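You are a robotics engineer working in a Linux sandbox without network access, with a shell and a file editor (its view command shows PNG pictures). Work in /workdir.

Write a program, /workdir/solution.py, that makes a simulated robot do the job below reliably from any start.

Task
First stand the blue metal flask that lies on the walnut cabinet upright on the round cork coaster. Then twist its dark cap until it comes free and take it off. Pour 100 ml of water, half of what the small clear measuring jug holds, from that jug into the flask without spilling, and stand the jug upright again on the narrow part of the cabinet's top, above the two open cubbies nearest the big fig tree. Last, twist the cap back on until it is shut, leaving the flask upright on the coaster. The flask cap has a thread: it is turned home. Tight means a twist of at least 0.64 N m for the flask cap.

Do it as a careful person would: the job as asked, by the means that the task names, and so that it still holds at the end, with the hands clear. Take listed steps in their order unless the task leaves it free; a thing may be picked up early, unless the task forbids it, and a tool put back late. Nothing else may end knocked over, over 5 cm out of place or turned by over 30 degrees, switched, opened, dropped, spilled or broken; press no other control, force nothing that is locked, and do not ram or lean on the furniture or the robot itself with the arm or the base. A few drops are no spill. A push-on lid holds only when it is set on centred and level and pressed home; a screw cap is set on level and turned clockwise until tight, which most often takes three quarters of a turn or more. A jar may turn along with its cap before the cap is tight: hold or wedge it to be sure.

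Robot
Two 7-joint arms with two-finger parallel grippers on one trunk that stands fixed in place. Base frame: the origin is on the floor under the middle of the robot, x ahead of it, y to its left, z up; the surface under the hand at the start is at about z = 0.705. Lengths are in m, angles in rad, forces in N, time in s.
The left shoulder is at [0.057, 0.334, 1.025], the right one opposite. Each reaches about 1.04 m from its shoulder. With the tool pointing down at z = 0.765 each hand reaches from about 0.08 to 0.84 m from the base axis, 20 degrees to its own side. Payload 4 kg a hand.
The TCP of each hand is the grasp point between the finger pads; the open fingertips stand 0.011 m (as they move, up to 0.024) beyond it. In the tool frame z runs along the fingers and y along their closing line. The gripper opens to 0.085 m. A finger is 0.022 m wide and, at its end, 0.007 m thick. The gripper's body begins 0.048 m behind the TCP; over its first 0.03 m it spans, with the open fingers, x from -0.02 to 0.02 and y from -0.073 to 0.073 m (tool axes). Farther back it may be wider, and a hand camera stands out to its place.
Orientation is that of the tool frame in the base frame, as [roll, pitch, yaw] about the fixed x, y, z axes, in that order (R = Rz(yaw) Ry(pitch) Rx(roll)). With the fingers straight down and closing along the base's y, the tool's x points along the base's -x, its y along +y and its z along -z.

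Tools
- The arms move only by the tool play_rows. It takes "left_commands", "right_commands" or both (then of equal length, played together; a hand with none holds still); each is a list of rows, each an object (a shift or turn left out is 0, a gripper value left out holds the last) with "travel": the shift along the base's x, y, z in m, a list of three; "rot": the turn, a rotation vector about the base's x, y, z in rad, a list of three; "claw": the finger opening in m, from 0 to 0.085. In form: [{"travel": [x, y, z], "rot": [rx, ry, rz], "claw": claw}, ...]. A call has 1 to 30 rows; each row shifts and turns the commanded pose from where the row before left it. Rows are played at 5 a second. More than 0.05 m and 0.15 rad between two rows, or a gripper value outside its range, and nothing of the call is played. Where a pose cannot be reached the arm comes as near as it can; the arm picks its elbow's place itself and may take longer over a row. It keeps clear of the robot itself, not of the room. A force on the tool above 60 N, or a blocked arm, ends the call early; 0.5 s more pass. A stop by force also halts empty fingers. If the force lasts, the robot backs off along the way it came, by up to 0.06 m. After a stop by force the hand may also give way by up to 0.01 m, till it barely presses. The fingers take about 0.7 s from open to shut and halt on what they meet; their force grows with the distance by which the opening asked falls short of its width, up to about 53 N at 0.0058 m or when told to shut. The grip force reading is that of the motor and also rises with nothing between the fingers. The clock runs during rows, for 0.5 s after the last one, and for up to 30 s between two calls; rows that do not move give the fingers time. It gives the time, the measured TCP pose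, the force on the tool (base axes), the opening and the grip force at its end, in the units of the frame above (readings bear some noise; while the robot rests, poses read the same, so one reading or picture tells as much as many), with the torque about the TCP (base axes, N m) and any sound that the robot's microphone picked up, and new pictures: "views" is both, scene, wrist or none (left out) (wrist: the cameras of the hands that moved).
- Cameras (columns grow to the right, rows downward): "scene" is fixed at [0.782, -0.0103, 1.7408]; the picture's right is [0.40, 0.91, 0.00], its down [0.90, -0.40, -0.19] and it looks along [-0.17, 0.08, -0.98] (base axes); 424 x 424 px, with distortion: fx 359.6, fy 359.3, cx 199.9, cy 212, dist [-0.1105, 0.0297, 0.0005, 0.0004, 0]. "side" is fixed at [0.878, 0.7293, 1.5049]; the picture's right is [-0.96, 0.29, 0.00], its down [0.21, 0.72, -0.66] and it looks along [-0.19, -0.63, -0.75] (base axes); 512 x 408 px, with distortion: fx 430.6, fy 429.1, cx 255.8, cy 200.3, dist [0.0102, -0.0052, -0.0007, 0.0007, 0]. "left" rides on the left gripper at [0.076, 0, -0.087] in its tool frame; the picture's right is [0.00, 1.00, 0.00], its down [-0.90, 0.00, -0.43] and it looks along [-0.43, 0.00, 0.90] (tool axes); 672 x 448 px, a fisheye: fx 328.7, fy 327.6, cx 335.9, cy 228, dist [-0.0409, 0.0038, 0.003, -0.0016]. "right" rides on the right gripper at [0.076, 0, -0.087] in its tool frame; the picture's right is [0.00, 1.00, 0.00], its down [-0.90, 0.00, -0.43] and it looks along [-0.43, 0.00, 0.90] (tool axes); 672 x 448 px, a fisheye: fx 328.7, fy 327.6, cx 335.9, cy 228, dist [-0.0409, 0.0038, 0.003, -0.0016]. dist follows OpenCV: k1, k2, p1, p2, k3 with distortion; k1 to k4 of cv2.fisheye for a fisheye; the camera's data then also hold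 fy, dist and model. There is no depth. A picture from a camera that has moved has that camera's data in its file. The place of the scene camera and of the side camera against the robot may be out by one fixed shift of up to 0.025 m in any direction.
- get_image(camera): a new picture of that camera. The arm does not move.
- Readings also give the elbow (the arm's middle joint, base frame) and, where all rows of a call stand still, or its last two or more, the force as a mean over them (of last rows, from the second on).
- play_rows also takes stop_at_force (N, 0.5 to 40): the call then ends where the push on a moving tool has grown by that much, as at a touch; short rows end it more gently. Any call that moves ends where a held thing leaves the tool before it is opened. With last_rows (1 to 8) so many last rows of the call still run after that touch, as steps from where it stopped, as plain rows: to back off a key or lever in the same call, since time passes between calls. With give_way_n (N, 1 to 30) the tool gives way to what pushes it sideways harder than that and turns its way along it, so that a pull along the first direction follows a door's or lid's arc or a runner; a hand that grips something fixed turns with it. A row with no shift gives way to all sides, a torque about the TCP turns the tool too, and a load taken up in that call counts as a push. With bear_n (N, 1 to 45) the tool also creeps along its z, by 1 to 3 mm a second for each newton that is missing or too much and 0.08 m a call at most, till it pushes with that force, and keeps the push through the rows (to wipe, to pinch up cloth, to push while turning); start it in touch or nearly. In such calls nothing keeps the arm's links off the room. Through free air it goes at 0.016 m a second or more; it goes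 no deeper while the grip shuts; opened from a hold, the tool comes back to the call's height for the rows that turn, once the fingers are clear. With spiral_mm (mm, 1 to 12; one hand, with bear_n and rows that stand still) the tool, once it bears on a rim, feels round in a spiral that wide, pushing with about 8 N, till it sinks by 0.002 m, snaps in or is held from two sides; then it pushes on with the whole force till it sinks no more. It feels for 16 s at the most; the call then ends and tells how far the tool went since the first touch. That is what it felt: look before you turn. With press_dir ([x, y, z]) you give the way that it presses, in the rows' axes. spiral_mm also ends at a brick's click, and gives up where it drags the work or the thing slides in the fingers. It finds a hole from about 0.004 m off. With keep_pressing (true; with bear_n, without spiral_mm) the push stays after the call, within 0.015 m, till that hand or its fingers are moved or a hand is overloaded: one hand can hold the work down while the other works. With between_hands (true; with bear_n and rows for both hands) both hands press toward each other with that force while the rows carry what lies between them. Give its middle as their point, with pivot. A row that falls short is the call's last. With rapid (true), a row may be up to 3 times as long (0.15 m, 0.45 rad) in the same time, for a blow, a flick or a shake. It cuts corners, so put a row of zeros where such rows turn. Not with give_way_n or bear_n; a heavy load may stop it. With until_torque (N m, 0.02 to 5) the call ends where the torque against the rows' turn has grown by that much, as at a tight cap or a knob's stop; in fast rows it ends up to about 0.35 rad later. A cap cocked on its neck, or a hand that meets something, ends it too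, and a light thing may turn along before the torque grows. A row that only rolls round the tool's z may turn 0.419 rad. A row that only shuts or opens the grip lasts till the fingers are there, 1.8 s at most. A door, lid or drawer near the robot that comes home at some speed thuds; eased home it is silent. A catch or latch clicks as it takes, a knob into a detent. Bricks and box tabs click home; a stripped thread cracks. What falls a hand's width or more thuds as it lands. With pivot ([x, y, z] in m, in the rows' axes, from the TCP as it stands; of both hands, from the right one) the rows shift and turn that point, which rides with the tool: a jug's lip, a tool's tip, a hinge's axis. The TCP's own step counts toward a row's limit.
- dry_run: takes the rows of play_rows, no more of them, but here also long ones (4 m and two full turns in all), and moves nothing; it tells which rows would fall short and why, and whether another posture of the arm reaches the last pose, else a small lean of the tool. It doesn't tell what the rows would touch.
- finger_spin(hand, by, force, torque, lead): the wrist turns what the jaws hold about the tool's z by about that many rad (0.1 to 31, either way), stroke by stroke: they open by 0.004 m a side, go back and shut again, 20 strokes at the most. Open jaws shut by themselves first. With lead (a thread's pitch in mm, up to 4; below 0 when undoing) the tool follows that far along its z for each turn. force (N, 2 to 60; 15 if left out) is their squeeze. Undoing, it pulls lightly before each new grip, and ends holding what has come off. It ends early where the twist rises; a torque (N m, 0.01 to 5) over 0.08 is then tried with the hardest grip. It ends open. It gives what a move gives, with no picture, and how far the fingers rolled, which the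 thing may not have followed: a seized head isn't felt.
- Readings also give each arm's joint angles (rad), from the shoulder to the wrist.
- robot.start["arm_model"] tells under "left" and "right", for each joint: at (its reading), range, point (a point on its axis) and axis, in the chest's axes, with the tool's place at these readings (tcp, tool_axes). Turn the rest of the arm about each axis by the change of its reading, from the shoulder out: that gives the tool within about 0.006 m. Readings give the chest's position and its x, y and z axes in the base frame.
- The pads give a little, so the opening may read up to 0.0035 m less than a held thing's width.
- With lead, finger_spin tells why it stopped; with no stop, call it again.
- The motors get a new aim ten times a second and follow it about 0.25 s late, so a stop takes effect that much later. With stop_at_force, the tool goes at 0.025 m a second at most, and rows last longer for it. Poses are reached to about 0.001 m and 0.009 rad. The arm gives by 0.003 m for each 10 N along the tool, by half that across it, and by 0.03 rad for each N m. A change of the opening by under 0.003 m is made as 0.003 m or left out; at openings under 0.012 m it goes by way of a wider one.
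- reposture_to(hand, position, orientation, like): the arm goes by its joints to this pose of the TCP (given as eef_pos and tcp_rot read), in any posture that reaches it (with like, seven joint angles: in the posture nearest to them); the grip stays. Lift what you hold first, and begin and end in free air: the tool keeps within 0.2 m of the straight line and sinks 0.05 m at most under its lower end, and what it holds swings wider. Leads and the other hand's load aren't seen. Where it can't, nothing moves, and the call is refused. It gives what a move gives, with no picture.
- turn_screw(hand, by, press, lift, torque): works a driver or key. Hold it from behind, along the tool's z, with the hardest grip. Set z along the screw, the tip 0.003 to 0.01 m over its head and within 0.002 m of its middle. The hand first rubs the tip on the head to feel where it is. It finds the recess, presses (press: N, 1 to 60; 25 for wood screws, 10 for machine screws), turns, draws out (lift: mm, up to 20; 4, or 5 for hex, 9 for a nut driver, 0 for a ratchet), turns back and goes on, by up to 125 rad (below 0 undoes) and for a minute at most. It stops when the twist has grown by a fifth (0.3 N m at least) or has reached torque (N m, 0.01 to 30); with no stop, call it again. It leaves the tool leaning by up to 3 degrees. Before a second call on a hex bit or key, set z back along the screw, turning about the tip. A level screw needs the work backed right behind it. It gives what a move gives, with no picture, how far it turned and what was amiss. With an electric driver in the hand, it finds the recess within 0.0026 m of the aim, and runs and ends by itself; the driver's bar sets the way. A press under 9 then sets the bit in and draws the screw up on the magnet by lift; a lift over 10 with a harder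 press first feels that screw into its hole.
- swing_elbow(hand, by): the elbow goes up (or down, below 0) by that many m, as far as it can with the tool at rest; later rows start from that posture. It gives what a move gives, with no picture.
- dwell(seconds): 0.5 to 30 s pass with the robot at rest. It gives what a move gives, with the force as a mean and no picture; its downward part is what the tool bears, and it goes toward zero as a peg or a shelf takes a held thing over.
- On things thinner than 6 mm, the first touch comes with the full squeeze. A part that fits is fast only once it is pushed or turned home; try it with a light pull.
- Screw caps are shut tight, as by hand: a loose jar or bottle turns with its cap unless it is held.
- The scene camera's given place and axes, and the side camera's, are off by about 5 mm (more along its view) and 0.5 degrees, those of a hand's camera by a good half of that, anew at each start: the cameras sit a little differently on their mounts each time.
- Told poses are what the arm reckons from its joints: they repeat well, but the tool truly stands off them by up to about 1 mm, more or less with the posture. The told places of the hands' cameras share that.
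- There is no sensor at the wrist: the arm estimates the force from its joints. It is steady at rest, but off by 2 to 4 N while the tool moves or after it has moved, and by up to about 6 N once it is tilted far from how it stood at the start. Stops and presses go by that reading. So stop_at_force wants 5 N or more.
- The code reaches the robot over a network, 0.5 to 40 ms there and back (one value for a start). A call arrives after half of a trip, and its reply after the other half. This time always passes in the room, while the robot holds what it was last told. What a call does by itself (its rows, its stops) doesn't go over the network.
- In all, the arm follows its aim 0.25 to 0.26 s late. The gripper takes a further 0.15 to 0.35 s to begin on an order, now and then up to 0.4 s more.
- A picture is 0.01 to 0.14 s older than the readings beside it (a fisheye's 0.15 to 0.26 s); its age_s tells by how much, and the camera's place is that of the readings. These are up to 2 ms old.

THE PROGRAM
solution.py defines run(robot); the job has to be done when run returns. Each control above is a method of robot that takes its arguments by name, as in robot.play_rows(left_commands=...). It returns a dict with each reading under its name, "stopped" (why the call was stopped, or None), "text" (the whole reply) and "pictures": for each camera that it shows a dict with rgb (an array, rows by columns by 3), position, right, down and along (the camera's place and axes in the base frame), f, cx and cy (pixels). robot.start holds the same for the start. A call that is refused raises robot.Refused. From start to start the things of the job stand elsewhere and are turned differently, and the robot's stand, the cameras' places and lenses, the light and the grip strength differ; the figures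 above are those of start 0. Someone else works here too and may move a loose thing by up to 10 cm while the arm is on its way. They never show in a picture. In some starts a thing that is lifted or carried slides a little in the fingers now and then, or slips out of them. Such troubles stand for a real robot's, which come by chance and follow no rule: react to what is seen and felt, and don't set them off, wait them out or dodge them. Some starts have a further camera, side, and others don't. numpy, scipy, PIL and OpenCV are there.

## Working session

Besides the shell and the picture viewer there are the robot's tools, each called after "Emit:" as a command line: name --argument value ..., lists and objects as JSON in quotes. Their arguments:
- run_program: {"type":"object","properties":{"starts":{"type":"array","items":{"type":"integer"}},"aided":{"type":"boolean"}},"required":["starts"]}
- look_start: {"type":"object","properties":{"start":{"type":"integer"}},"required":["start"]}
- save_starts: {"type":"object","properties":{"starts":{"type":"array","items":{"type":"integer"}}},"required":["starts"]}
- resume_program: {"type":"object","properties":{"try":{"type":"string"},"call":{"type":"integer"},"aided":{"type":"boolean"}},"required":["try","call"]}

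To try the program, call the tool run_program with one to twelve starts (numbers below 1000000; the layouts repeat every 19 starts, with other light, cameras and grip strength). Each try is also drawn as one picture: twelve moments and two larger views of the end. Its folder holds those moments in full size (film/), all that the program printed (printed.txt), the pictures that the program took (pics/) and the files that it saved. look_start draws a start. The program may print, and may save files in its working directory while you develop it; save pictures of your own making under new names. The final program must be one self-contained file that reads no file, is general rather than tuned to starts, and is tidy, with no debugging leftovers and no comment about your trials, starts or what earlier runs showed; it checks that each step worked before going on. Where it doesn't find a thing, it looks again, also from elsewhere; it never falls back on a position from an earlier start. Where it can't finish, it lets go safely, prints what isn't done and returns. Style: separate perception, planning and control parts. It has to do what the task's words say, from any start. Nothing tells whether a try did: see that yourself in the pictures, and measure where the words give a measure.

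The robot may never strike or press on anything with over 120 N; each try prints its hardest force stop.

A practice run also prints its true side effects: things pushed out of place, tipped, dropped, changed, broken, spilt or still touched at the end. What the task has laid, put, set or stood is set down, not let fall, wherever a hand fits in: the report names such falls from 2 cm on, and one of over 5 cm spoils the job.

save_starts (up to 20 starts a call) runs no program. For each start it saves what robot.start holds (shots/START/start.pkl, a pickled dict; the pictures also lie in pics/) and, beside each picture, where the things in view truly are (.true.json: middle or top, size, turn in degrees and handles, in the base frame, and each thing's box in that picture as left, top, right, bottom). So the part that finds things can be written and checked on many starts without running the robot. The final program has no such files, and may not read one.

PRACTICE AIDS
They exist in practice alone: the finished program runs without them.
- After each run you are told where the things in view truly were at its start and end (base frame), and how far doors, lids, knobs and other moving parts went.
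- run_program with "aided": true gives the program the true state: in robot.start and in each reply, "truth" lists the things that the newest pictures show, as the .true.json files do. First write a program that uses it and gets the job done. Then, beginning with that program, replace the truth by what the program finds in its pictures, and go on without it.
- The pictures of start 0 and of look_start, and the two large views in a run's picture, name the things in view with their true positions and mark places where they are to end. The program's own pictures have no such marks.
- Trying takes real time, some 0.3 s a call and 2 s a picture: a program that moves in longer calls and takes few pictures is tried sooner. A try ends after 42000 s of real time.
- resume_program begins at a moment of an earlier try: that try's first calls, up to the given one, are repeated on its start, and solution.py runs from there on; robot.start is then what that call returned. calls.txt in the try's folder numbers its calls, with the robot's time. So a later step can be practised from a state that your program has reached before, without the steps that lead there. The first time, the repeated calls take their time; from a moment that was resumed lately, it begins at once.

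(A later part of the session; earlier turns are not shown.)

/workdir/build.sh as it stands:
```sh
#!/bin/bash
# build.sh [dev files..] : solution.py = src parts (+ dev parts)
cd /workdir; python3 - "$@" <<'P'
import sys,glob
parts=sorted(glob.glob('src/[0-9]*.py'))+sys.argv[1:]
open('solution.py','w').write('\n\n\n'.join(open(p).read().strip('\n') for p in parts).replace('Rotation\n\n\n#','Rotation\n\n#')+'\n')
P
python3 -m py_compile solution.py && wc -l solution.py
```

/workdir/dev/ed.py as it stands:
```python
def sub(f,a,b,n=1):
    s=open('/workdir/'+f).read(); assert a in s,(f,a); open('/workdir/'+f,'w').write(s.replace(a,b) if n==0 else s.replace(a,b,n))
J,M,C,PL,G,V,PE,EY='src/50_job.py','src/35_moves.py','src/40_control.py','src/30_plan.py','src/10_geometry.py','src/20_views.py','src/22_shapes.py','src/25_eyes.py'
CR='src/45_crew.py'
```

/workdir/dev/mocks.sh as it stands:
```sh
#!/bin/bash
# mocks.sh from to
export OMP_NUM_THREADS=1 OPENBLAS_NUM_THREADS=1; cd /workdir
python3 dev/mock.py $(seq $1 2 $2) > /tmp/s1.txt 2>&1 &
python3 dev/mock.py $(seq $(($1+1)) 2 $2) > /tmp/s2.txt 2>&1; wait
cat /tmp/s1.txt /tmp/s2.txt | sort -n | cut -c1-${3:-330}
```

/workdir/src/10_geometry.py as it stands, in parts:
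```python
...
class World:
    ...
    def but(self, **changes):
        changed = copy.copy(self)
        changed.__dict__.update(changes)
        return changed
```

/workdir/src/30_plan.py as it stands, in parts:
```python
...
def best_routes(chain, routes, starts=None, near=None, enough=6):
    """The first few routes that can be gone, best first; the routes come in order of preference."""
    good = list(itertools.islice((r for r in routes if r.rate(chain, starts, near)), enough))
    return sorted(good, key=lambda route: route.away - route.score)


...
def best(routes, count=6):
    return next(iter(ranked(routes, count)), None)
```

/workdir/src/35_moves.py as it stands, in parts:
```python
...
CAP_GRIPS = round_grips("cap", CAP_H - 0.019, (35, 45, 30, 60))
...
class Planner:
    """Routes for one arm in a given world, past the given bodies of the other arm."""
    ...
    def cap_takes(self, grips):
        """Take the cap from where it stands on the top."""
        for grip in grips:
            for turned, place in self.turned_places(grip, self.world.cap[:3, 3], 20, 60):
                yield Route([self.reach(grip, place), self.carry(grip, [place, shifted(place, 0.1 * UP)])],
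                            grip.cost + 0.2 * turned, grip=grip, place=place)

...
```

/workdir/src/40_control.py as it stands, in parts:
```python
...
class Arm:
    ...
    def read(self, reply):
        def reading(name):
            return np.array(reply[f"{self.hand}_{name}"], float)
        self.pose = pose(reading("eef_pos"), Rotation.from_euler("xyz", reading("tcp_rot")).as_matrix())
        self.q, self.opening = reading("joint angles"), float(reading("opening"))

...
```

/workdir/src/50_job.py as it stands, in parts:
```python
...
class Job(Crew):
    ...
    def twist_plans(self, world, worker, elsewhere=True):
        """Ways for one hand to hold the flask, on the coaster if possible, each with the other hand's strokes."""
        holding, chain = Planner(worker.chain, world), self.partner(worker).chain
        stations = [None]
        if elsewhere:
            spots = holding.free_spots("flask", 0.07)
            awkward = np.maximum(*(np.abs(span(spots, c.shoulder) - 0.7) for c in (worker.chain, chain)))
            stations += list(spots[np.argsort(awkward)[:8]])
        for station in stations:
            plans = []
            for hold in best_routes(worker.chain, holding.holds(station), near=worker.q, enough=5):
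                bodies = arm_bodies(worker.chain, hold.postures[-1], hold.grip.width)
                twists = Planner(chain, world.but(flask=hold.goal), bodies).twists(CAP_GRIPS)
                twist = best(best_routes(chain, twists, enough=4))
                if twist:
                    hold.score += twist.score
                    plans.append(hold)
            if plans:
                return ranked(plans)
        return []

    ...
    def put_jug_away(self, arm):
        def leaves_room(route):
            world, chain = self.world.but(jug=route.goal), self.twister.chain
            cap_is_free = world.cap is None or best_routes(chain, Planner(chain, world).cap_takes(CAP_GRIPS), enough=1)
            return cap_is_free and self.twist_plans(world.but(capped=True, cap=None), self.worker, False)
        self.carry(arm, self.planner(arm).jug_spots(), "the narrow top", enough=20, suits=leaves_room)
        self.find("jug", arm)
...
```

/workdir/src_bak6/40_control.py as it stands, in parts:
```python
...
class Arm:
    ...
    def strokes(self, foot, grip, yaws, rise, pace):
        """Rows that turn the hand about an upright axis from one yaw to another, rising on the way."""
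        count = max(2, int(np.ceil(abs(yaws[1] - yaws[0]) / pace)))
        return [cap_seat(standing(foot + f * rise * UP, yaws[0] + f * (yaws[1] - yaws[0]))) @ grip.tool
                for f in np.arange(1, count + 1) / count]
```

```bash
cd /workdir && n=$(grep -n -m1 Trouble /tmp/m12.txt | cut -d: -f1); sed -n "$((n-8)),$((n+14))p" /tmp/m12.txt | sed -E 's/F\[0, 0, 0\] M\[0, 0, 0\] //' | cut -c1-200
```

```text
  #55 t160.9 play r n1 [0.6648, -0.0148, 0.9125] o0.0850 q[-0.38, 1.29, -1.45, 1.4, 1.0, 0.76, 0.39] | lag[0, 0, 0]
  #56 t163.8 play r n12 [0.6648, -0.0148, 0.9125] o0.0850 q[0.52, 0.84, -0.44, 1.42, 1.34, 1.03, -1.9] | lag[0, 0, 0]
  #57 t165.5 play r n1 [0.6648, -0.0148, 0.9125] o0.0650 q[0.52, 0.84, -0.44, 1.42, 1.34, 1.03, -1.9] | lag[0, 0, 0]
  #58 t168.6 play r n13 [0.6648, -0.0148, 0.9135] o0.0650 q[0.18, 0.79, -0.02, 1.43, 2.11, -0.79, -1.36] | lag[0, 0, 0] HELD cap d[-3, 0, 3] dt0 | c
  #59 t170.1 play r n5 [0.6648, -0.0148, 0.9215] o0.0650 q[0.18, 0.78, -0.01, 1.42, 2.12, -0.8, -1.38] | lag[0, 0, 0] HELD cap d[-3, 0, 3] dt0 | cap
  #60 t171.6 play r n5 [0.6648, -0.0148, 0.9575] o0.0650 q[0.2, 0.73, 0.01, 1.38, 2.17, -0.86, -1.47] | lag[0, 0, 0] HELD cap d[-3, 0, 3] dt0 | cap[
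  #61 t174.5 play r n12 [0.6648, -0.0143, 0.9575] o0.0650 q[1.38, 1.36, 1.79, 1.41, 1.93, -1.05, -3.05] | lag[0, 0, 0] HELD cap d[-3, 0, 3] dt-13 | 
  #62 t176.6 play r n8 [0.6648, -0.0143, 0.9575] o0.0650 q[1.33, 1.53, 2.05, 1.41, 1.7, -1.28, -3.0] | lag[0, 0, 0] HELD cap d[-3, 0, 3] dt-13 |
Trouble: the right hand did not get where it should.
  #63 t178.1 play r n5 [0.6648, -0.0143, 0.9975] o0.0650 q[1.31, 1.47, 2.09, 1.36, 1.73, -1.33, -3.0] | lag[0, 0, 0] HELD cap d[-3, 0, 3] dt-13 | ca
  #64 t180.8 play r n11 [0.7002, -0.1208, 0.9981] o0.0650 q[0.95, 1.19, 1.78, 1.68, 1.21, -1.54, -1.81] | lag[0, 0, 0] HELD cap d[-3, 0, 3] dt0 | ca
  #65 t185.7 play r n22 [0.7002, -0.1208, 0.762] o0.0650 q[0.93, 1.56, 1.46, 1.82, 0.76, -1.42, -1.57] | lag[0, 0, 0] HELD cap d[-3, 0, 3] dt0 | cap
  #66 t189.0 play r n14 [0.7002, -0.1208, 0.725] o0.0650 q[0.93, 1.62, 1.41, 1.8, 0.69, -1.39, -1.54] | lag[0, 0, 0] HELD cap d[-3, 0, 3] dt0 | cap[
  #67 t190.7 play r n1 [0.7002, -0.1208, 0.725] o0.0850 q[0.93, 1.62, 1.41, 1.8, 0.69, -1.39, -1.54] | lag[0, 0, 0]
  #68 t193.2 play r n10 [0.641, -0.1595, 0.7957] o0.0850 q[0.93, 1.51, 1.52, 2.05, 0.82, -1.6, -1.43] | lag[0, 0, 0]
  #69 t194.9 play l n1 [0.6648, -0.0148, 0.763] o0.0850 q[0.21, 1.37, -0.41, 1.87, 0.12, -1.37, 0.42] | lag[0, 0, 0] flask[0.6648, -0.0148, 0.8026] 
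  #70 t197.4 play l n10 [0.5799, 0.0336, 0.7838] o0.0850 q[0.18, 1.36, -0.4, 2.2, 0.15, -1.68, 0.45] | lag[0, 0, 0]
  #71 t199.3 play r n7 [0.545, -0.1876, 1.0157] o0.0850 q[1.06, 1.07, 2.03, 2.16, 1.46, -1.78, -1.44] | lag[0, 0, 0]
  #72 t203.3 repo r n0 [0.6243, 0.2026, 1.2137] o0.0850 q[0.67, 0.74, 0.58, 0.91, 1.61, -1.27, -1.71] |
  #73 t204.8 play l n5 [0.5538, 0.0485, 0.9038] o0.0850 q[0.13, 1.04, -0.52, 2.43, 0.01, -1.6, 0.45] | lag[0, 0, 0]
  #74 t208.8 repo l n0 [0.6856, 0.3791, 1.0516] o0.0850 q[-0.66, 0.91, -0.26, 2.02, 0.97, -1.49, -0.16] |
  #75 t212.8 repo l n0 [0.4011, 0.7653, 0.9789] o0.0850 q[-1.45, 0.77, 0.0, 1.61, 1.93, -1.37, -0.77] |
  #76 t216.8 repo l n0 [0.566, 0.4921, 0.9796] o0.0850 q[0.05, 0.64, 0.67, 1.28, 2.75, -1.36, 0.3] |
```

```bash
cd /workdir && grep -E "^  #(3[0-9]|4[0-9]|5[0-8]) .* r n1[0-9]" /tmp/m12.txt | sed -E 's/F\[0, 0, 0\] M\[0, 0, 0\] //' | cut -c1-120; for r in 021 023; do grep -E " r n1[0-9] .*o0.0(65|85)" runs/${r}_start69/log.txt | sed -E 's/F\[[^]]*\] M\[[^]]*\] //' | cut -c1-125 | sed -n 1,16p; echo; done
```

```text
  #32 t110.8 play r n10 [0.6648, -0.0148, 0.9075] o0.0850 q[0.26, 1.07, -1.06, 1.41, 1.74, 1.43, -1.93] | lag[0, 0, 0]
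  #34 t115.6 play r n13 [0.6648, -0.0148, 0.9085] o0.0650 q[-0.38, 1.36, -1.54, 1.4, 1.12, 0.82, 0.34] | lag[0, 0, 0] HE
  #36 t120.2 play r n12 [0.6648, -0.0148, 0.9085] o0.0850 q[0.33, 0.98, -0.86, 1.41, 1.61, 1.29, -1.94] | lag[0, 0, 0]
  #38 t125.0 play r n13 [0.6648, -0.0148, 0.9095] o0.0650 q[-0.38, 1.32, -1.48, 1.4, 1.04, 0.77, 0.38] | lag[0, 0, 0] HE
  #40 t129.6 play r n12 [0.6648, -0.0148, 0.9095] o0.0850 q[0.44, 0.89, -0.62, 1.41, 1.45, 1.13, -1.93] | lag[0, 0, 0]
  #42 t134.4 play r n13 [0.6648, -0.0148, 0.9105] o0.0650 q[-0.38, 1.3, -1.45, 1.4, 1.01, 0.76, 0.39] | lag[0, 0, 0] HEL
  #44 t139.0 play r n12 [0.6648, -0.0148, 0.9105] o0.0850 q[0.5, 0.86, -0.49, 1.42, 1.37, 1.05, -1.92] | lag[0, 0, 0]
  #46 t143.8 play r n13 [0.6648, -0.0148, 0.9115] o0.0650 q[0.17, 0.79, -0.04, 1.43, 2.12, -0.78, -1.36] | lag[0, 0, 0] 
  #50 t151.4 play r n12 [0.6648, -0.0148, 0.9115] o0.0850 q[1.06, 0.83, 0.53, 1.44, 0.53, 0.59, -1.46] | lag[0, 0, 0]
  #52 t156.2 play r n13 [0.6648, -0.0148, 0.9125] o0.0650 q[-0.38, 1.29, -1.45, 1.4, 1.0, 0.76, 0.39] | lag[0, 0, 0] HEL
  #56 t163.8 play r n12 [0.6648, -0.0148, 0.9125] o0.0850 q[0.52, 0.84, -0.44, 1.42, 1.34, 1.03, -1.9] | lag[0, 0, 0]
  #58 t168.6 play r n13 [0.6648, -0.0148, 0.9135] o0.0650 q[0.18, 0.79, -0.02, 1.43, 2.11, -0.79, -1.36] | lag[0, 0, 0] 
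  #19 t74.4 play r n17 [0.6313, 0.283, 1.124] o0.0852 q[0.5, 0.88, -0.12, 0.86, -1.1, 0.87, 1.45] | lag[0, 0, 0]
  #46 t127.2 play r n11 [0.5928, -0.0972, 1.2938] o0.0852 q[-0.26, 0.49, -0.22, 1.2, -1.25, 1.5, 1.67] | lag[0, -1, 2]
  #69 t190.7 play r n12 [0.6682, -0.0165, 0.911] o0.0852 q[0.29, 1.03, -0.98, 1.4, 1.68, 1.38, -1.92] | lag[0, 0, 1]
  #71 t196.2 play r n13 [0.6677, -0.0161, 0.9118] o0.0655 q[-0.38, 1.37, -1.57, 1.4, 1.16, 0.84, 0.31] | lag[0, 0, 0] HELD ca
  #73 t201.4 play r n12 [0.6678, -0.0156, 0.912] o0.0852 q[1.03, 0.83, 0.49, 1.43, 0.58, 0.6, -1.5] | lag[0, 1, 1]
  #75 t207.3 play r n13 [0.6675, -0.0163, 0.9135] o0.0655 q[-0.38, 1.37, -1.57, 1.39, 1.14, 0.84, 0.33] | lag[-1, 0, 1] HELD 
  #77 t212.2 play r n12 [0.6681, -0.0159, 0.913] o0.0852 q[1.06, 0.84, 0.55, 1.43, 0.51, 0.59, -1.44] | lag[0, 0, 1]
  #79 t217.9 play r n13 [0.6671, -0.0155, 0.9155] o0.0655 q[-0.38, 1.34, -1.54, 1.4, 1.1, 0.82, 0.34] | lag[-1, 1, 2] HELD ca
  #81 t222.7 play r n12 [0.6679, -0.016, 0.9146] o0.0852 q[1.11, 0.86, 0.64, 1.44, 0.38, 0.56, -1.35] | lag[0, 0, 1]
  #83 t227.7 play r n13 [0.6675, -0.016, 0.9164] o0.0655 q[-0.38, 1.31, -1.49, 1.39, 1.04, 0.79, 0.37] | lag[-1, 0, 2] HELD c
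  #87 t235.5 play r n12 [0.6676, -0.0166, 0.9159] o0.0852 q[1.14, 0.87, 0.71, 1.44, 0.28, 0.56, -1.27] | lag[-1, 0, 1] cap[0.
  #89 t240.7 play r n13 [0.6672, -0.0162, 0.9183] o0.0655 q[-0.37, 1.22, -1.36, 1.39, 0.86, 0.7, 0.48] | lag[-1, 0, 3] HELD c
  #93 t248.2 play r n12 [0.6686, -0.0164, 0.9601] o0.0655 q[1.08, 0.78, 0.59, 1.39, 0.43, 0.67, -1.33] | lag[0, 0, 0] HELD ca
  #102 t268.8 play r n14 [0.7728, -0.1215, 0.733] o0.0655 q[-0.21, 1.34, -0.94, 1.53, 2.3, 0.68, -1.6] | lag[0, 0, 4] HELD ca
  #106 t274.8 play r n10 [0.7047, -0.1418, 0.8] o0.0852 q[-0.31, 1.18, -1.02, 1.82, 2.28, 0.78, -1.69] | lag[0, 0, 0]
  #109 t280.4 play r n18 [0.6321, 0.2821, 1.1235] o0.0852 q[0.2, 1.33, -1.82, 0.84, 1.06, 0.83, 0.51] | lag[-1, 0, -1]

  #9 t42.8 play r n17 [0.6589, 0.2795, 1.1504] o0.0852 q[0.5, 0.94, -0.09, 0.66, -1.03, 0.95, 1.3] | lag[0, 0, 0]
  #79 t218.5 play r n12 [0.6666, -0.019, 0.9101] o0.0852 q[0.28, 1.03, -0.98, 1.41, 1.68, 1.37, -1.93] | lag[0, -1, 0]
  #81 t224.1 play r n13 [0.6655, -0.0181, 0.9121] o0.0655 q[-0.39, 1.38, -1.57, 1.41, 1.16, 0.84, 0.31] | lag[-1, 0, 1] HELD 
  #83 t229.1 play r n12 [0.6667, -0.018, 0.9126] o0.0852 q[1.06, 0.83, 0.55, 1.44, 0.52, 0.58, -1.45] | lag[0, 0, 1] flask[0.
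  #85 t234.8 play r n13 [0.6645, -0.0161, 0.914] o0.0653 q[-0.38, 1.36, -1.55, 1.41, 1.13, 0.82, 0.32] | lag[-2, 2, 2] HELD c
  #87 t240.1 play r n12 [0.6664, -0.0184, 0.9135] o0.0852 q[1.08, 0.84, 0.58, 1.44, 0.47, 0.58, -1.42] | lag[0, 0, 1] flask[0
  #89 t245.6 play r n13 [0.6646, -0.0165, 0.9157] o0.0653 q[-0.39, 1.35, -1.54, 1.41, 1.1, 0.82, 0.34] | lag[-2, 2, 2] HELD c
  #91 t250.4 play r n12 [0.6664, -0.0176, 0.9153] o0.0852 q[1.12, 0.86, 0.67, 1.44, 0.34, 0.56, -1.32] | lag[0, 1, 2]
  #93 t255.7 play r n13 [0.6643, -0.0165, 0.9172] o0.0653 q[-0.38, 1.28, -1.44, 1.41, 0.98, 0.74, 0.39] | lag[-2, 2, 3] HELD 
  #97 t263.8 play r n12 [0.6666, -0.0187, 0.9164] o0.0852 q[1.18, 0.89, 0.78, 1.45, 0.18, 0.54, -1.2] | lag[0, -1, 2] flask[0
  #99 t268.9 play r n13 [0.6643, -0.0161, 0.9188] o0.0653 q[-0.37, 1.2, -1.32, 1.41, 0.81, 0.66, 0.49] | lag[-2, 2, 3] HELD c
  #103 t276.4 play r n12 [0.6662, -0.0179, 0.918] o0.0852 q[1.22, 0.92, 0.89, 1.45, -0.01, 0.54, -1.05] | lag[-1, 0, 3] flask
  #105 t281.4 play r n13 [0.665, -0.0169, 0.9187] o0.0653 q[-0.36, 1.15, -1.23, 1.41, 0.67, 0.62, 0.58] | lag[-2, 1, 2] HELD 
  #109 t288.5 play r n12 [0.6663, -0.0181, 0.9596] o0.0653 q[1.09, 0.78, 0.61, 1.4, 0.39, 0.66, -1.28] | lag[0, 0, -1] HELD c
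  #121 t311.7 play r n14 [0.7752, -0.1213, 0.7326] o0.0653 q[-0.21, 1.35, -0.94, 1.52, 2.3, 0.68, -1.6] | lag[0, 0, 3] HELD c
  #125 t317.4 play r n10 [0.7061, -0.142, 0.8001] o0.0852 q[-0.32, 1.18, -1.02, 1.82, 2.28, 0.78, -1.69] | lag[-1, -1, 0]
```

```bash
cd /workdir && cat > /tmp/e4.py <<'E'
exec(open('/workdir/dev/ed.py').read())
sub(J,'''        """Ways for one hand to hold the flask, on the coaster if possible, each with the other hand's strokes."""
''','''        """Ways for one hand to hold the flask, on the coaster if possible, that let the other get at the cap."""
''')
sub(J,'''                twists = Planner(chain, world.but(flask=hold.goal), bodies).twists(CAP_GRIPS)
                twist = best(best_routes(chain, twists, enough=4))
                if twist:
                    hold.score += twist.score
                    plans.append(hold)
''','''                twisting = Planner(chain, world.but(flask=hold.goal), bodies)
                twists = best_routes(chain, twisting.twists(CAP_GRIPS), enough=4)
                takes = twisting.cap_takes(twist.grip for twist in twists)
                if twists and (world.cap is None or best_routes(chain, takes, enough=1)):
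                    hold.score += twists[0].score
                    plans.append(hold)
''')
sub(J,'''        def leaves_room(route):
            world, chain = self.world.but(jug=route.goal), self.twister.chain
            cap_is_free = world.cap is None or best_routes(chain, Planner(chain, world).cap_takes(CAP_GRIPS), enough=1)
            return cap_is_free and self.twist_plans(world.but(capped=True, cap=None), self.worker, False)
''','''        def leaves_room(route):
            return self.twist_plans(self.world.but(jug=route.goal), self.worker, False)
''')
E
python3 /tmp/e4.py; time LIMIT=250 dev/mocks.sh 0 18 260
```

```text
0 jug 0.05 -0.15 sim 379 real 38 repo 17 meaN shaN star oper pour pour shur Nonr  []
1 jug -0.10 0.05 sim 435 real 24 repo 11 meaN shaN star oper pour pour shur Nonr  []
2 jug -0.05 0.05 sim 364 real 32 repo 9 meaN shaN star oper pour shur Nonr  []
3 jug 0.05 0.00 sim 477 real 33 repo 15 meaN shaN star oper pour pour shur Nonr  []
4 jug 0.00 0.00 sim 425 real 30 repo 12 meaN shaN star oper pour shur Nonr  []
5 jug -0.05 0.05 sim 339 real 21 repo 7 meaN shaN star oper pour shur Nonr  []
6 jug 0.00 0.10 sim 491 real 21 repo 8 meaN shaN stal opel poul poul shul Nonl  []
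7 jug -0.05 -0.00 sim 376 real 33 repo 9 meaN shaN star oper pour pour shur Nonr  []
8 jug 0.05 0.00 sim 437 real 50 repo 17 meaN shaN star oper pour pour shur shar shur Nonr  ['Trouble: the right hand finds no way to the flask.']
9 jug -0.05 0.10 sim 475 real 21 repo 13 meaN shaN star oper pour pour shur Nonr  []
10 jug 0.00 0.05 sim 494 real 17 repo 9 meaN shaN star oper pour pour shur Nonr  []
11 jug -0.10 0.05 sim 361 real 25 repo 13 meaN shaN star oper pour pour shur Nonr  []
12 jug 0.00 0.10 sim 509 real 90 repo 14 meaN shaN stal opel shal stal poul shul Nonl  ['Trouble: the right hand did not get where it should.']
13 jug 0.05 -0.20 sim 362 real 29 repo 11 meaN shaN star oper pour pour shur Nonr  []
14 jug 0.05 -0.20 sim 356 real 33 repo 10 meaN shaN star oper pour pour shur Nonr  []
15 jug 0.00 -0.05 sim 372 real 32 repo 12 meaN shaN star oper pour pour shur Nonr  []
16 jug 0.05 -0.15 sim 310 real 31 repo 7 meaN shaN star oper pour shur Nonr  []
17 jug -0.10 0.05 sim 374 real 25 repo 13 meaN shaN star oper pour pour shur Nonr  []
18 jug 0.05 -0.20 sim 316 real 28 repo 5 meaN shaN star oper pour shur Nonr  []
real	6m11.298s
user	9m57.289s
sys	0m0.344s
```

```bash
cd /workdir && awk 'length>120' src/*.py; ./build.sh dev/aided.py
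```

```text
2414 solution.py
```

Emit:
run_program --starts '[42,62,68,88,84,95,82,85,86,90,92,83]' --aided true

```text
start 42: the program ran to its end; ended at 584 s after 294 calls; force stops 0; side effects: none; picture: runs/024_start42/film.png
truly, at the start (base frame, m): vacuum flask middle [0.813, 0.132, 0.738], turned 96.0 degrees; coaster middle [0.798, -0.176, 0.708], turned -13.0 degrees; measuring jug middle [0.964, -0.107, 0.777], turned 176.0 degrees; narrow walnut top top [0.86, 0.118, 0.705], turned -90.0 degrees; flask cap middle [0.714, 0.122, 0.738], turned 96.0 degrees
truly, at the end (base frame, m): vacuum flask middle [0.796, -0.175, 0.812], turned -166.0 degrees; coaster middle [0.798, -0.175, 0.708], turned -13.0 degrees; measuring jug middle [0.814, 0.058, 0.777], turned -76.0 degrees; narrow walnut top top [0.86, 0.118, 0.705], turned -90.0 degrees; flask cap middle [0.796, -0.175, 0.912], turned -61.0 degrees; dark cloth middle [0.854, -0.453, 0.721], its own corners [[0.833, -0.433, 0.706], [0.783, -0.49, 0.721], [0.911, -0.56, 0.706], [0.913, -0.413, 0.706]], 37% lying open; pothos in a red pot middle [0.812, -0.712, 0.884], turned -90.0 degrees; plant saucer middle [0.825, -0.71, 0.714], turned -90.0 degrees
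 real 3360 s

start 62: the program ran to its end; ended at 467 s after 247 calls; force stops 0; side effects: none; picture: runs/024_start62/film.png
truly, at the start (base frame, m): vacuum flask middle [0.813, 0.182, 0.738], turned 96.0 degrees; coaster middle [0.864, 0.033, 0.708], turned 110.0 degrees; measuring jug middle [0.803, -0.155, 0.777], turned 75.0 degrees; narrow walnut top top [0.86, 0.168, 0.705], turned -90.0 degrees; flask cap middle [0.714, 0.172, 0.738], turned 96.0 degrees
truly, at the end (base frame, m): vacuum flask middle [0.862, 0.033, 0.812], turned -112.0 degrees; coaster middle [0.864, 0.032, 0.708], turned 111.0 degrees; measuring jug middle [0.846, 0.227, 0.777], turned 141.0 degrees; narrow walnut top top [0.86, 0.168, 0.705], turned -90.0 degrees; flask cap middle [0.862, 0.033, 0.912], turned -80.0 degrees; dark cloth middle [0.854, -0.403, 0.721], its own corners [[0.833, -0.383, 0.706], [0.783, -0.44, 0.721], [0.911, -0.51, 0.706], [0.913, -0.363, 0.706]], 37% lying open
 real 4745 s

start 68: the program ran to its end; ended at 556 s after 278 calls; force stops 0; side effects: none; picture: runs/024_start68/film.png
truly, at the start (base frame, m): vacuum flask middle [0.763, 0.182, 0.738], turned 96.0 degrees; coaster middle [0.838, 0.059, 0.708], turned -8.0 degrees; measuring jug middle [0.798, -0.085, 0.777], turned -172.0 degrees; flask cap middle [0.664, 0.172, 0.738], turned 96.0 degrees
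truly, at the end (base frame, m): vacuum flask middle [0.837, 0.058, 0.812], turned -114.0 degrees; coaster middle [0.839, 0.06, 0.708], turned -8.0 degrees; measuring jug middle [0.758, 0.204, 0.777], turned -95.0 degrees; narrow walnut top top [0.81, 0.168, 0.705], turned -90.0 degrees; flask cap middle [0.837, 0.058, 0.912], turned -47.0 degrees; dark cloth middle [0.804, -0.403, 0.721], its own corners [[0.783, -0.383, 0.706], [0.733, -0.44, 0.721], [0.861, -0.51, 0.706], [0.863, -0.363, 0.706]], 37% lying open
 real 3342 s

start 88: the program ran to its end; ended at 637 s after 294 calls; force stops 0; side effects: none; picture: runs/024_start88/film.png
truly, at the start (base frame, m): vacuum flask middle [0.516, 0.704, 0.738], turned 141.0 degrees; coaster middle [0.676, 0.695, 0.708], turned -51.0 degrees; measuring jug middle [0.612, 0.522, 0.777], turned 101.0 degrees; narrow walnut top top [0.56, 0.728, 0.705], turned -45.0 degrees; flask cap middle [0.453, 0.627, 0.738], turned 141.0 degrees
truly, at the end (base frame, m): vacuum flask middle [0.677, 0.695, 0.812], turned -71.0 degrees; coaster middle [0.677, 0.695, 0.708], turned -51.0 degrees; measuring jug middle [0.48, 0.805, 0.777], turned 122.0 degrees; narrow walnut top top [0.56, 0.728, 0.705], turned -45.0 degrees; flask cap middle [0.677, 0.695, 0.912], turned -1.0 degrees
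truly, parts that move: first walnut drawer slides from 0 (shut) to 270 (open) mm: 0 at the start, 0 to 0 on the way, 0 at the end
 real 3397 s

start 84: the program ran to its end; ended at 587 s after 284 calls; force stops 0; side effects: none; picture: runs/024_start84/film.png
truly, at the start (base frame, m): vacuum flask middle [0.763, 0.182, 0.738], turned 96.0 degrees; coaster middle [0.742, -0.064, 0.708], turned 118.0 degrees; measuring jug middle [0.928, -0.123, 0.777], turned 52.0 degrees; narrow walnut top top [0.81, 0.168, 0.705], turned -90.0 degrees; flask cap middle [0.664, 0.172, 0.738], turned 96.0 degrees
truly, at the end (base frame, m): vacuum flask middle [0.741, -0.066, 0.812], turned -115.0 degrees; coaster middle [0.744, -0.064, 0.708], turned 119.0 degrees; measuring jug middle [0.862, 0.153, 0.777], turned -87.0 degrees; narrow walnut top top [0.81, 0.168, 0.705], turned -90.0 degrees; flask cap middle [0.741, -0.066, 0.912], turned -143.0 degrees; dark cloth middle [0.804, -0.403, 0.721], its own corners [[0.783, -0.383, 0.706], [0.733, -0.44, 0.721], [0.861, -0.51, 0.706], [0.863, -0.363, 0.706]], 37% lying open
Trouble: the right hand finds no way to the flask. real 3349 s

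start 95: the program crashed; ended at 1351 s after 804 calls; force stops 0; side effects: none; picture: runs/024_start95/film.png
truly, at the start (base frame, m): vacuum flask middle [0.763, 0.182, 0.738], turned 96.0 degrees; coaster middle [0.683, 0.012, 0.708], turned -175.0 degrees; measuring jug middle [0.743, -0.153, 0.777], turned 179.0 degrees; narrow walnut top top [0.81, 0.168, 0.705], turned -90.0 degrees; flask cap middle [0.664, 0.172, 0.738], turned 96.0 degrees
truly, at the end (base frame, m): vacuum flask middle [0.677, 0.016, 0.812], turned -98.0 degrees; coaster middle [0.686, 0.012, 0.708], turned -176.0 degrees; measuring jug middle [0.865, 0.006, 0.777], turned -66.0 degrees; narrow walnut top top [0.81, 0.168, 0.705], turned -90.0 degrees; flask cap middle [0.75, 0.375, 0.725], turned 145.0 degrees; dark cloth middle [0.804, -0.403, 0.721], its own corners [[0.783, -0.383, 0.706], [0.733, -0.44, 0.721], [0.861, -0.51, 0.706], [0.863, -0.363, 0.706]], 37% lying open
rouble: the left hand was stopped in row 8 (left hand): the held thing left the tool; the commanded pose is now the measured one. Trouble: the cap keeps sliding in the fingers. Trouble: the cap keeps sliding in the fingers. Trouble: the cap keeps sliding in the fingers. Trouble: the left hand was stopped in row 9 (left hand): the held thing left the tool; the commanded pose is now the measured one. Trouble: the cap keeps sliding in the fingers. Not done: shut the flask again. real 5085 s
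Traceback (most recent call last):
  File "solution.py", line 2413, in run
    with open('log.txt','w',buffering=1) as f, contextlib.redirect_stdout(f): _run(Spy(robot))
                                                                              ~~~~^^^^^^^^^^^^
  File "solution.py", line 2316, in run
    job.run()
    ~~~~~~~^^
  File "solution.py", line 1893, in run
    step()
    ~~~~^^
  File "solution.py", line 2230, in shut_flask
    yaws = self.fetch_cap()
  File "solution.py", line 2164, in fetch_cap
    self.take(twister, "cap",
    ~~~~~~~~~^^^^^^^^^^^^^^^^
  File "solution.py", line 1803, in take
    route, planned = self.travel_to(arm, plan(), f"the {thing}"), getattr(self.world, thing)
                                         ~~~~^^
  File "solution.py", line 2165, in <lambda>
    lambda: best_routes(twister.chain, self.planner(twister).cap_takes(grips), near=twister.q))
            ~~~~~~~~~~~^^^^^^^^^^^^^^^^^^^^^^^^^^^^^^^^^^^^^^^^^^^^^^^^^^^^^^^^^^^^^^^^^^^^^^^
  File "solution.py", line 1146, in best_routes
    good = list(itertools.islice((r for r in routes if r.rate(chain, starts, near)), enough))
  File "solution.py", line 1146, in <genexpr>
    good = list(itertools.islice((r for r in routes if r.rate(chain, starts, near)), enough))
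                                             ^^^^^^
  File "solution.py", line 1342, in cap_takes
    for turned, place in self.turned_places(grip, self.world.cap[:3, 3], 20, 60):
                                                  ~~~~~~~~~~~~~~^^^^^^^
TypeError: 'NoneType' object is not subscriptable

start 82: the program ran to its end; ended at 724 s after 418 calls; force stops 0; side effects: none; picture: runs/024_start82/film.png
truly, at the start (base frame, m): vacuum flask middle [0.863, 0.132, 0.738], turned 96.0 degrees; coaster middle [0.971, -0.07, 0.708], turned -99.0 degrees; measuring jug middle [0.813, -0.185, 0.777], turned -89.0 degrees; narrow walnut top top [0.91, 0.118, 0.705], turned -90.0 degrees; flask cap middle [0.764, 0.122, 0.738], turned 96.0 degrees
truly, at the end (base frame, m): vacuum flask middle [0.965, -0.067, 0.812], turned -127.0 degrees; coaster middle [0.971, -0.07, 0.708], turned -99.0 degrees; measuring jug middle [0.904, 0.203, 0.777], turned -93.0 degrees; narrow walnut top top [0.91, 0.118, 0.705], turned -90.0 degrees; flask cap middle [0.965, -0.067, 0.912], turned -117.0 degrees; dark cloth middle [0.904, -0.453, 0.721], its own corners [[0.883, -0.433, 0.706], [0.833, -0.49, 0.721], [0.961, -0.56, 0.706], [0.963, -0.413, 0.706]], 37% lying open
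Trouble: the left hand was stopped in row 7 (left hand): the arm was blocked; the commanded pose is now the measured one. Trouble: the left hand was stopped in row 5 (left hand): the arm was blocked; the commanded pose is now the measured one. Trouble: the left hand finds no way to a place for the flask. Trouble: the left hand finds no way to a place for the flask. Trouble: the left hand finds no way to a place for the flask. real 3351 s

start 85: the program ran to its end; ended at 633 s after 356 calls; force stops 0; side effects: none; picture: runs/024_start85/film.png
truly, at the start (base frame, m): vacuum flask middle [0.813, 0.082, 0.738], turned 96.0 degrees; coaster middle [0.916, -0.034, 0.708], turned 85.0 degrees; measuring jug middle [0.854, -0.18, 0.777], turned 13.0 degrees; flask cap middle [0.714, 0.072, 0.738], turned 96.0 degrees
truly, at the end (base frame, m): vacuum flask middle [0.915, -0.032, 0.812], turned -101.0 degrees; coaster middle [0.915, -0.034, 0.708], turned 86.0 degrees; measuring jug middle [0.817, 0.155, 0.777], turned -55.0 degrees; narrow walnut top top [0.86, 0.068, 0.705], turned -90.0 degrees; flask cap middle [0.915, -0.032, 0.912], turned -12.0 degrees; dark cloth middle [0.854, -0.503, 0.721], its own corners [[0.833, -0.483, 0.706], [0.783, -0.54, 0.721], [0.911, -0.61, 0.706], [0.913, -0.463, 0.706]], 37% lying open
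 real 3372 s

start 86: the program ran to its end; ended at 655 s after 371 calls; force stops 0; side effects: none; picture: runs/024_start86/film.png
truly, at the start (base frame, m): vacuum flask middle [0.813, 0.132, 0.738], turned 96.0 degrees; coaster middle [0.957, -0.002, 0.708], turned 113.0 degrees; measuring jug middle [0.892, -0.175, 0.777], turned 21.0 degrees; narrow walnut top top [0.86, 0.118, 0.705], turned -90.0 degrees; flask cap middle [0.714, 0.122, 0.738], turned 96.0 degrees
truly, at the end (base frame, m): vacuum flask middle [0.951, -0.003, 0.812], turned -103.0 degrees; coaster middle [0.958, -0.002, 0.708], turned 113.0 degrees; measuring jug middle [0.86, 0.153, 0.777], turned -87.0 degrees; narrow walnut top top [0.86, 0.118, 0.705], turned -90.0 degrees; flask cap middle [0.951, -0.003, 0.912], turned -58.0 degrees; dark cloth middle [0.854, -0.453, 0.721], its own corners [[0.833, -0.433, 0.706], [0.783, -0.49, 0.721], [0.911, -0.56, 0.706], [0.913, -0.413, 0.706]], 37% lying open
Trouble: the left hand was stopped in row 13 (left hand): the held thing left the tool; the commanded pose is now the measured one. real 3527 s

start 90: the program ran to its end; ended at 1797 s after 1218 calls; force stops 0; side effects: none; picture: runs/024_start90/film.png
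truly, at the start (base frame, m): vacuum flask middle [0.813, 0.132, 0.738], turned 96.0 degrees; coaster middle [0.748, 0.0, 0.708], turned 1.0 degrees; measuring jug middle [0.891, -0.155, 0.777], turned -21.0 degrees; flask cap middle [0.714, 0.122, 0.738], turned 96.0 degrees
truly, at the end (base frame, m): vacuum flask middle [0.752, 0.0, 0.812], turned -104.0 degrees; coaster middle [0.751, 0.001, 0.708], turned 1.0 degrees; measuring jug middle [0.913, -0.043, 0.777], turned -85.0 degrees; narrow walnut top top [0.86, 0.118, 0.705], turned -90.0 degrees; flask cap middle [0.78, 0.315, 0.738], turned -9.0 degrees; dark cloth middle [0.854, -0.453, 0.721], its own corners [[0.833, -0.433, 0.706], [0.783, -0.49, 0.721], [0.911, -0.56, 0.706], [0.913, -0.413, 0.706]], 37% lying open
Trouble: the left hand was stopped in row 11 (left hand): the held thing left the tool; the commanded pose is now the measured one. Trouble: the cap is not to be seen. Trouble: the cap could not be gripped. Trouble: the cap could not be gripped. Trouble: the cap is not to be seen. Trouble: the cap is not to be seen. Trouble: the cap is not to be seen. Trouble: the cap is not to be seen. Trouble: the cap is not to be seen. Trouble: the cap is not to be seen. Trouble: the cap is not to be seen. Trouble: the cap is not to be seen. Not done: shut the flask again. real 5128 s

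start 92: the program ran to its end; ended at 434 s after 224 calls; force stops 0; side effects: none; picture: runs/024_start92/film.png
truly, at the start (base frame, m): vacuum flask middle [0.813, 0.082, 0.738], turned 96.0 degrees; coaster middle [0.738, -0.055, 0.708], turned 164.0 degrees; measuring jug middle [0.832, -0.238, 0.777], turned -130.0 degrees; narrow walnut top top [0.86, 0.069, 0.705], turned -90.0 degrees; flask cap middle [0.714, 0.073, 0.738], turned 96.0 degrees
truly, at the end (base frame, m): vacuum flask middle [0.743, -0.055, 0.812], turned -113.0 degrees; coaster middle [0.74, -0.055, 0.708], turned 164.0 degrees; measuring jug middle [0.915, -0.097, 0.777], turned -72.0 degrees; narrow walnut top top [0.86, 0.069, 0.705], turned -90.0 degrees; flask cap middle [0.743, -0.055, 0.912], turned -26.0 degrees; dark cloth middle [0.854, -0.503, 0.721], its own corners [[0.834, -0.483, 0.706], [0.783, -0.54, 0.721], [0.911, -0.61, 0.706], [0.913, -0.463, 0.706]], 37% lying open
 real 2938 s

start 83: the program ran to its end; ended at 574 s after 285 calls; force stops 0; side effects: none; picture: runs/024_start83/film.png
truly, at the start (base frame, m): vacuum flask middle [0.813, 0.182, 0.738], turned 96.0 degrees; coaster middle [0.749, 0.016, 0.708], turned 96.0 degrees; measuring jug middle [0.903, -0.149, 0.777], turned 71.0 degrees; narrow walnut top top [0.86, 0.168, 0.705], turned -90.0 degrees; flask cap middle [0.714, 0.172, 0.738], turned 96.0 degrees
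truly, at the end (base frame, m): vacuum flask middle [0.748, 0.018, 0.812], turned -111.0 degrees; coaster middle [0.749, 0.016, 0.708], turned 96.0 degrees; measuring jug middle [0.804, 0.229, 0.777], turned 142.0 degrees; narrow walnut top top [0.86, 0.168, 0.705], turned -90.0 degrees; flask cap middle [0.748, 0.018, 0.912], turned -77.0 degrees; dark cloth middle [0.854, -0.403, 0.721], its own corners [[0.833, -0.383, 0.706], [0.783, -0.44, 0.721], [0.911, -0.51, 0.706], [0.913, -0.363, 0.706]], 37% lying open
 real 3285 s
```

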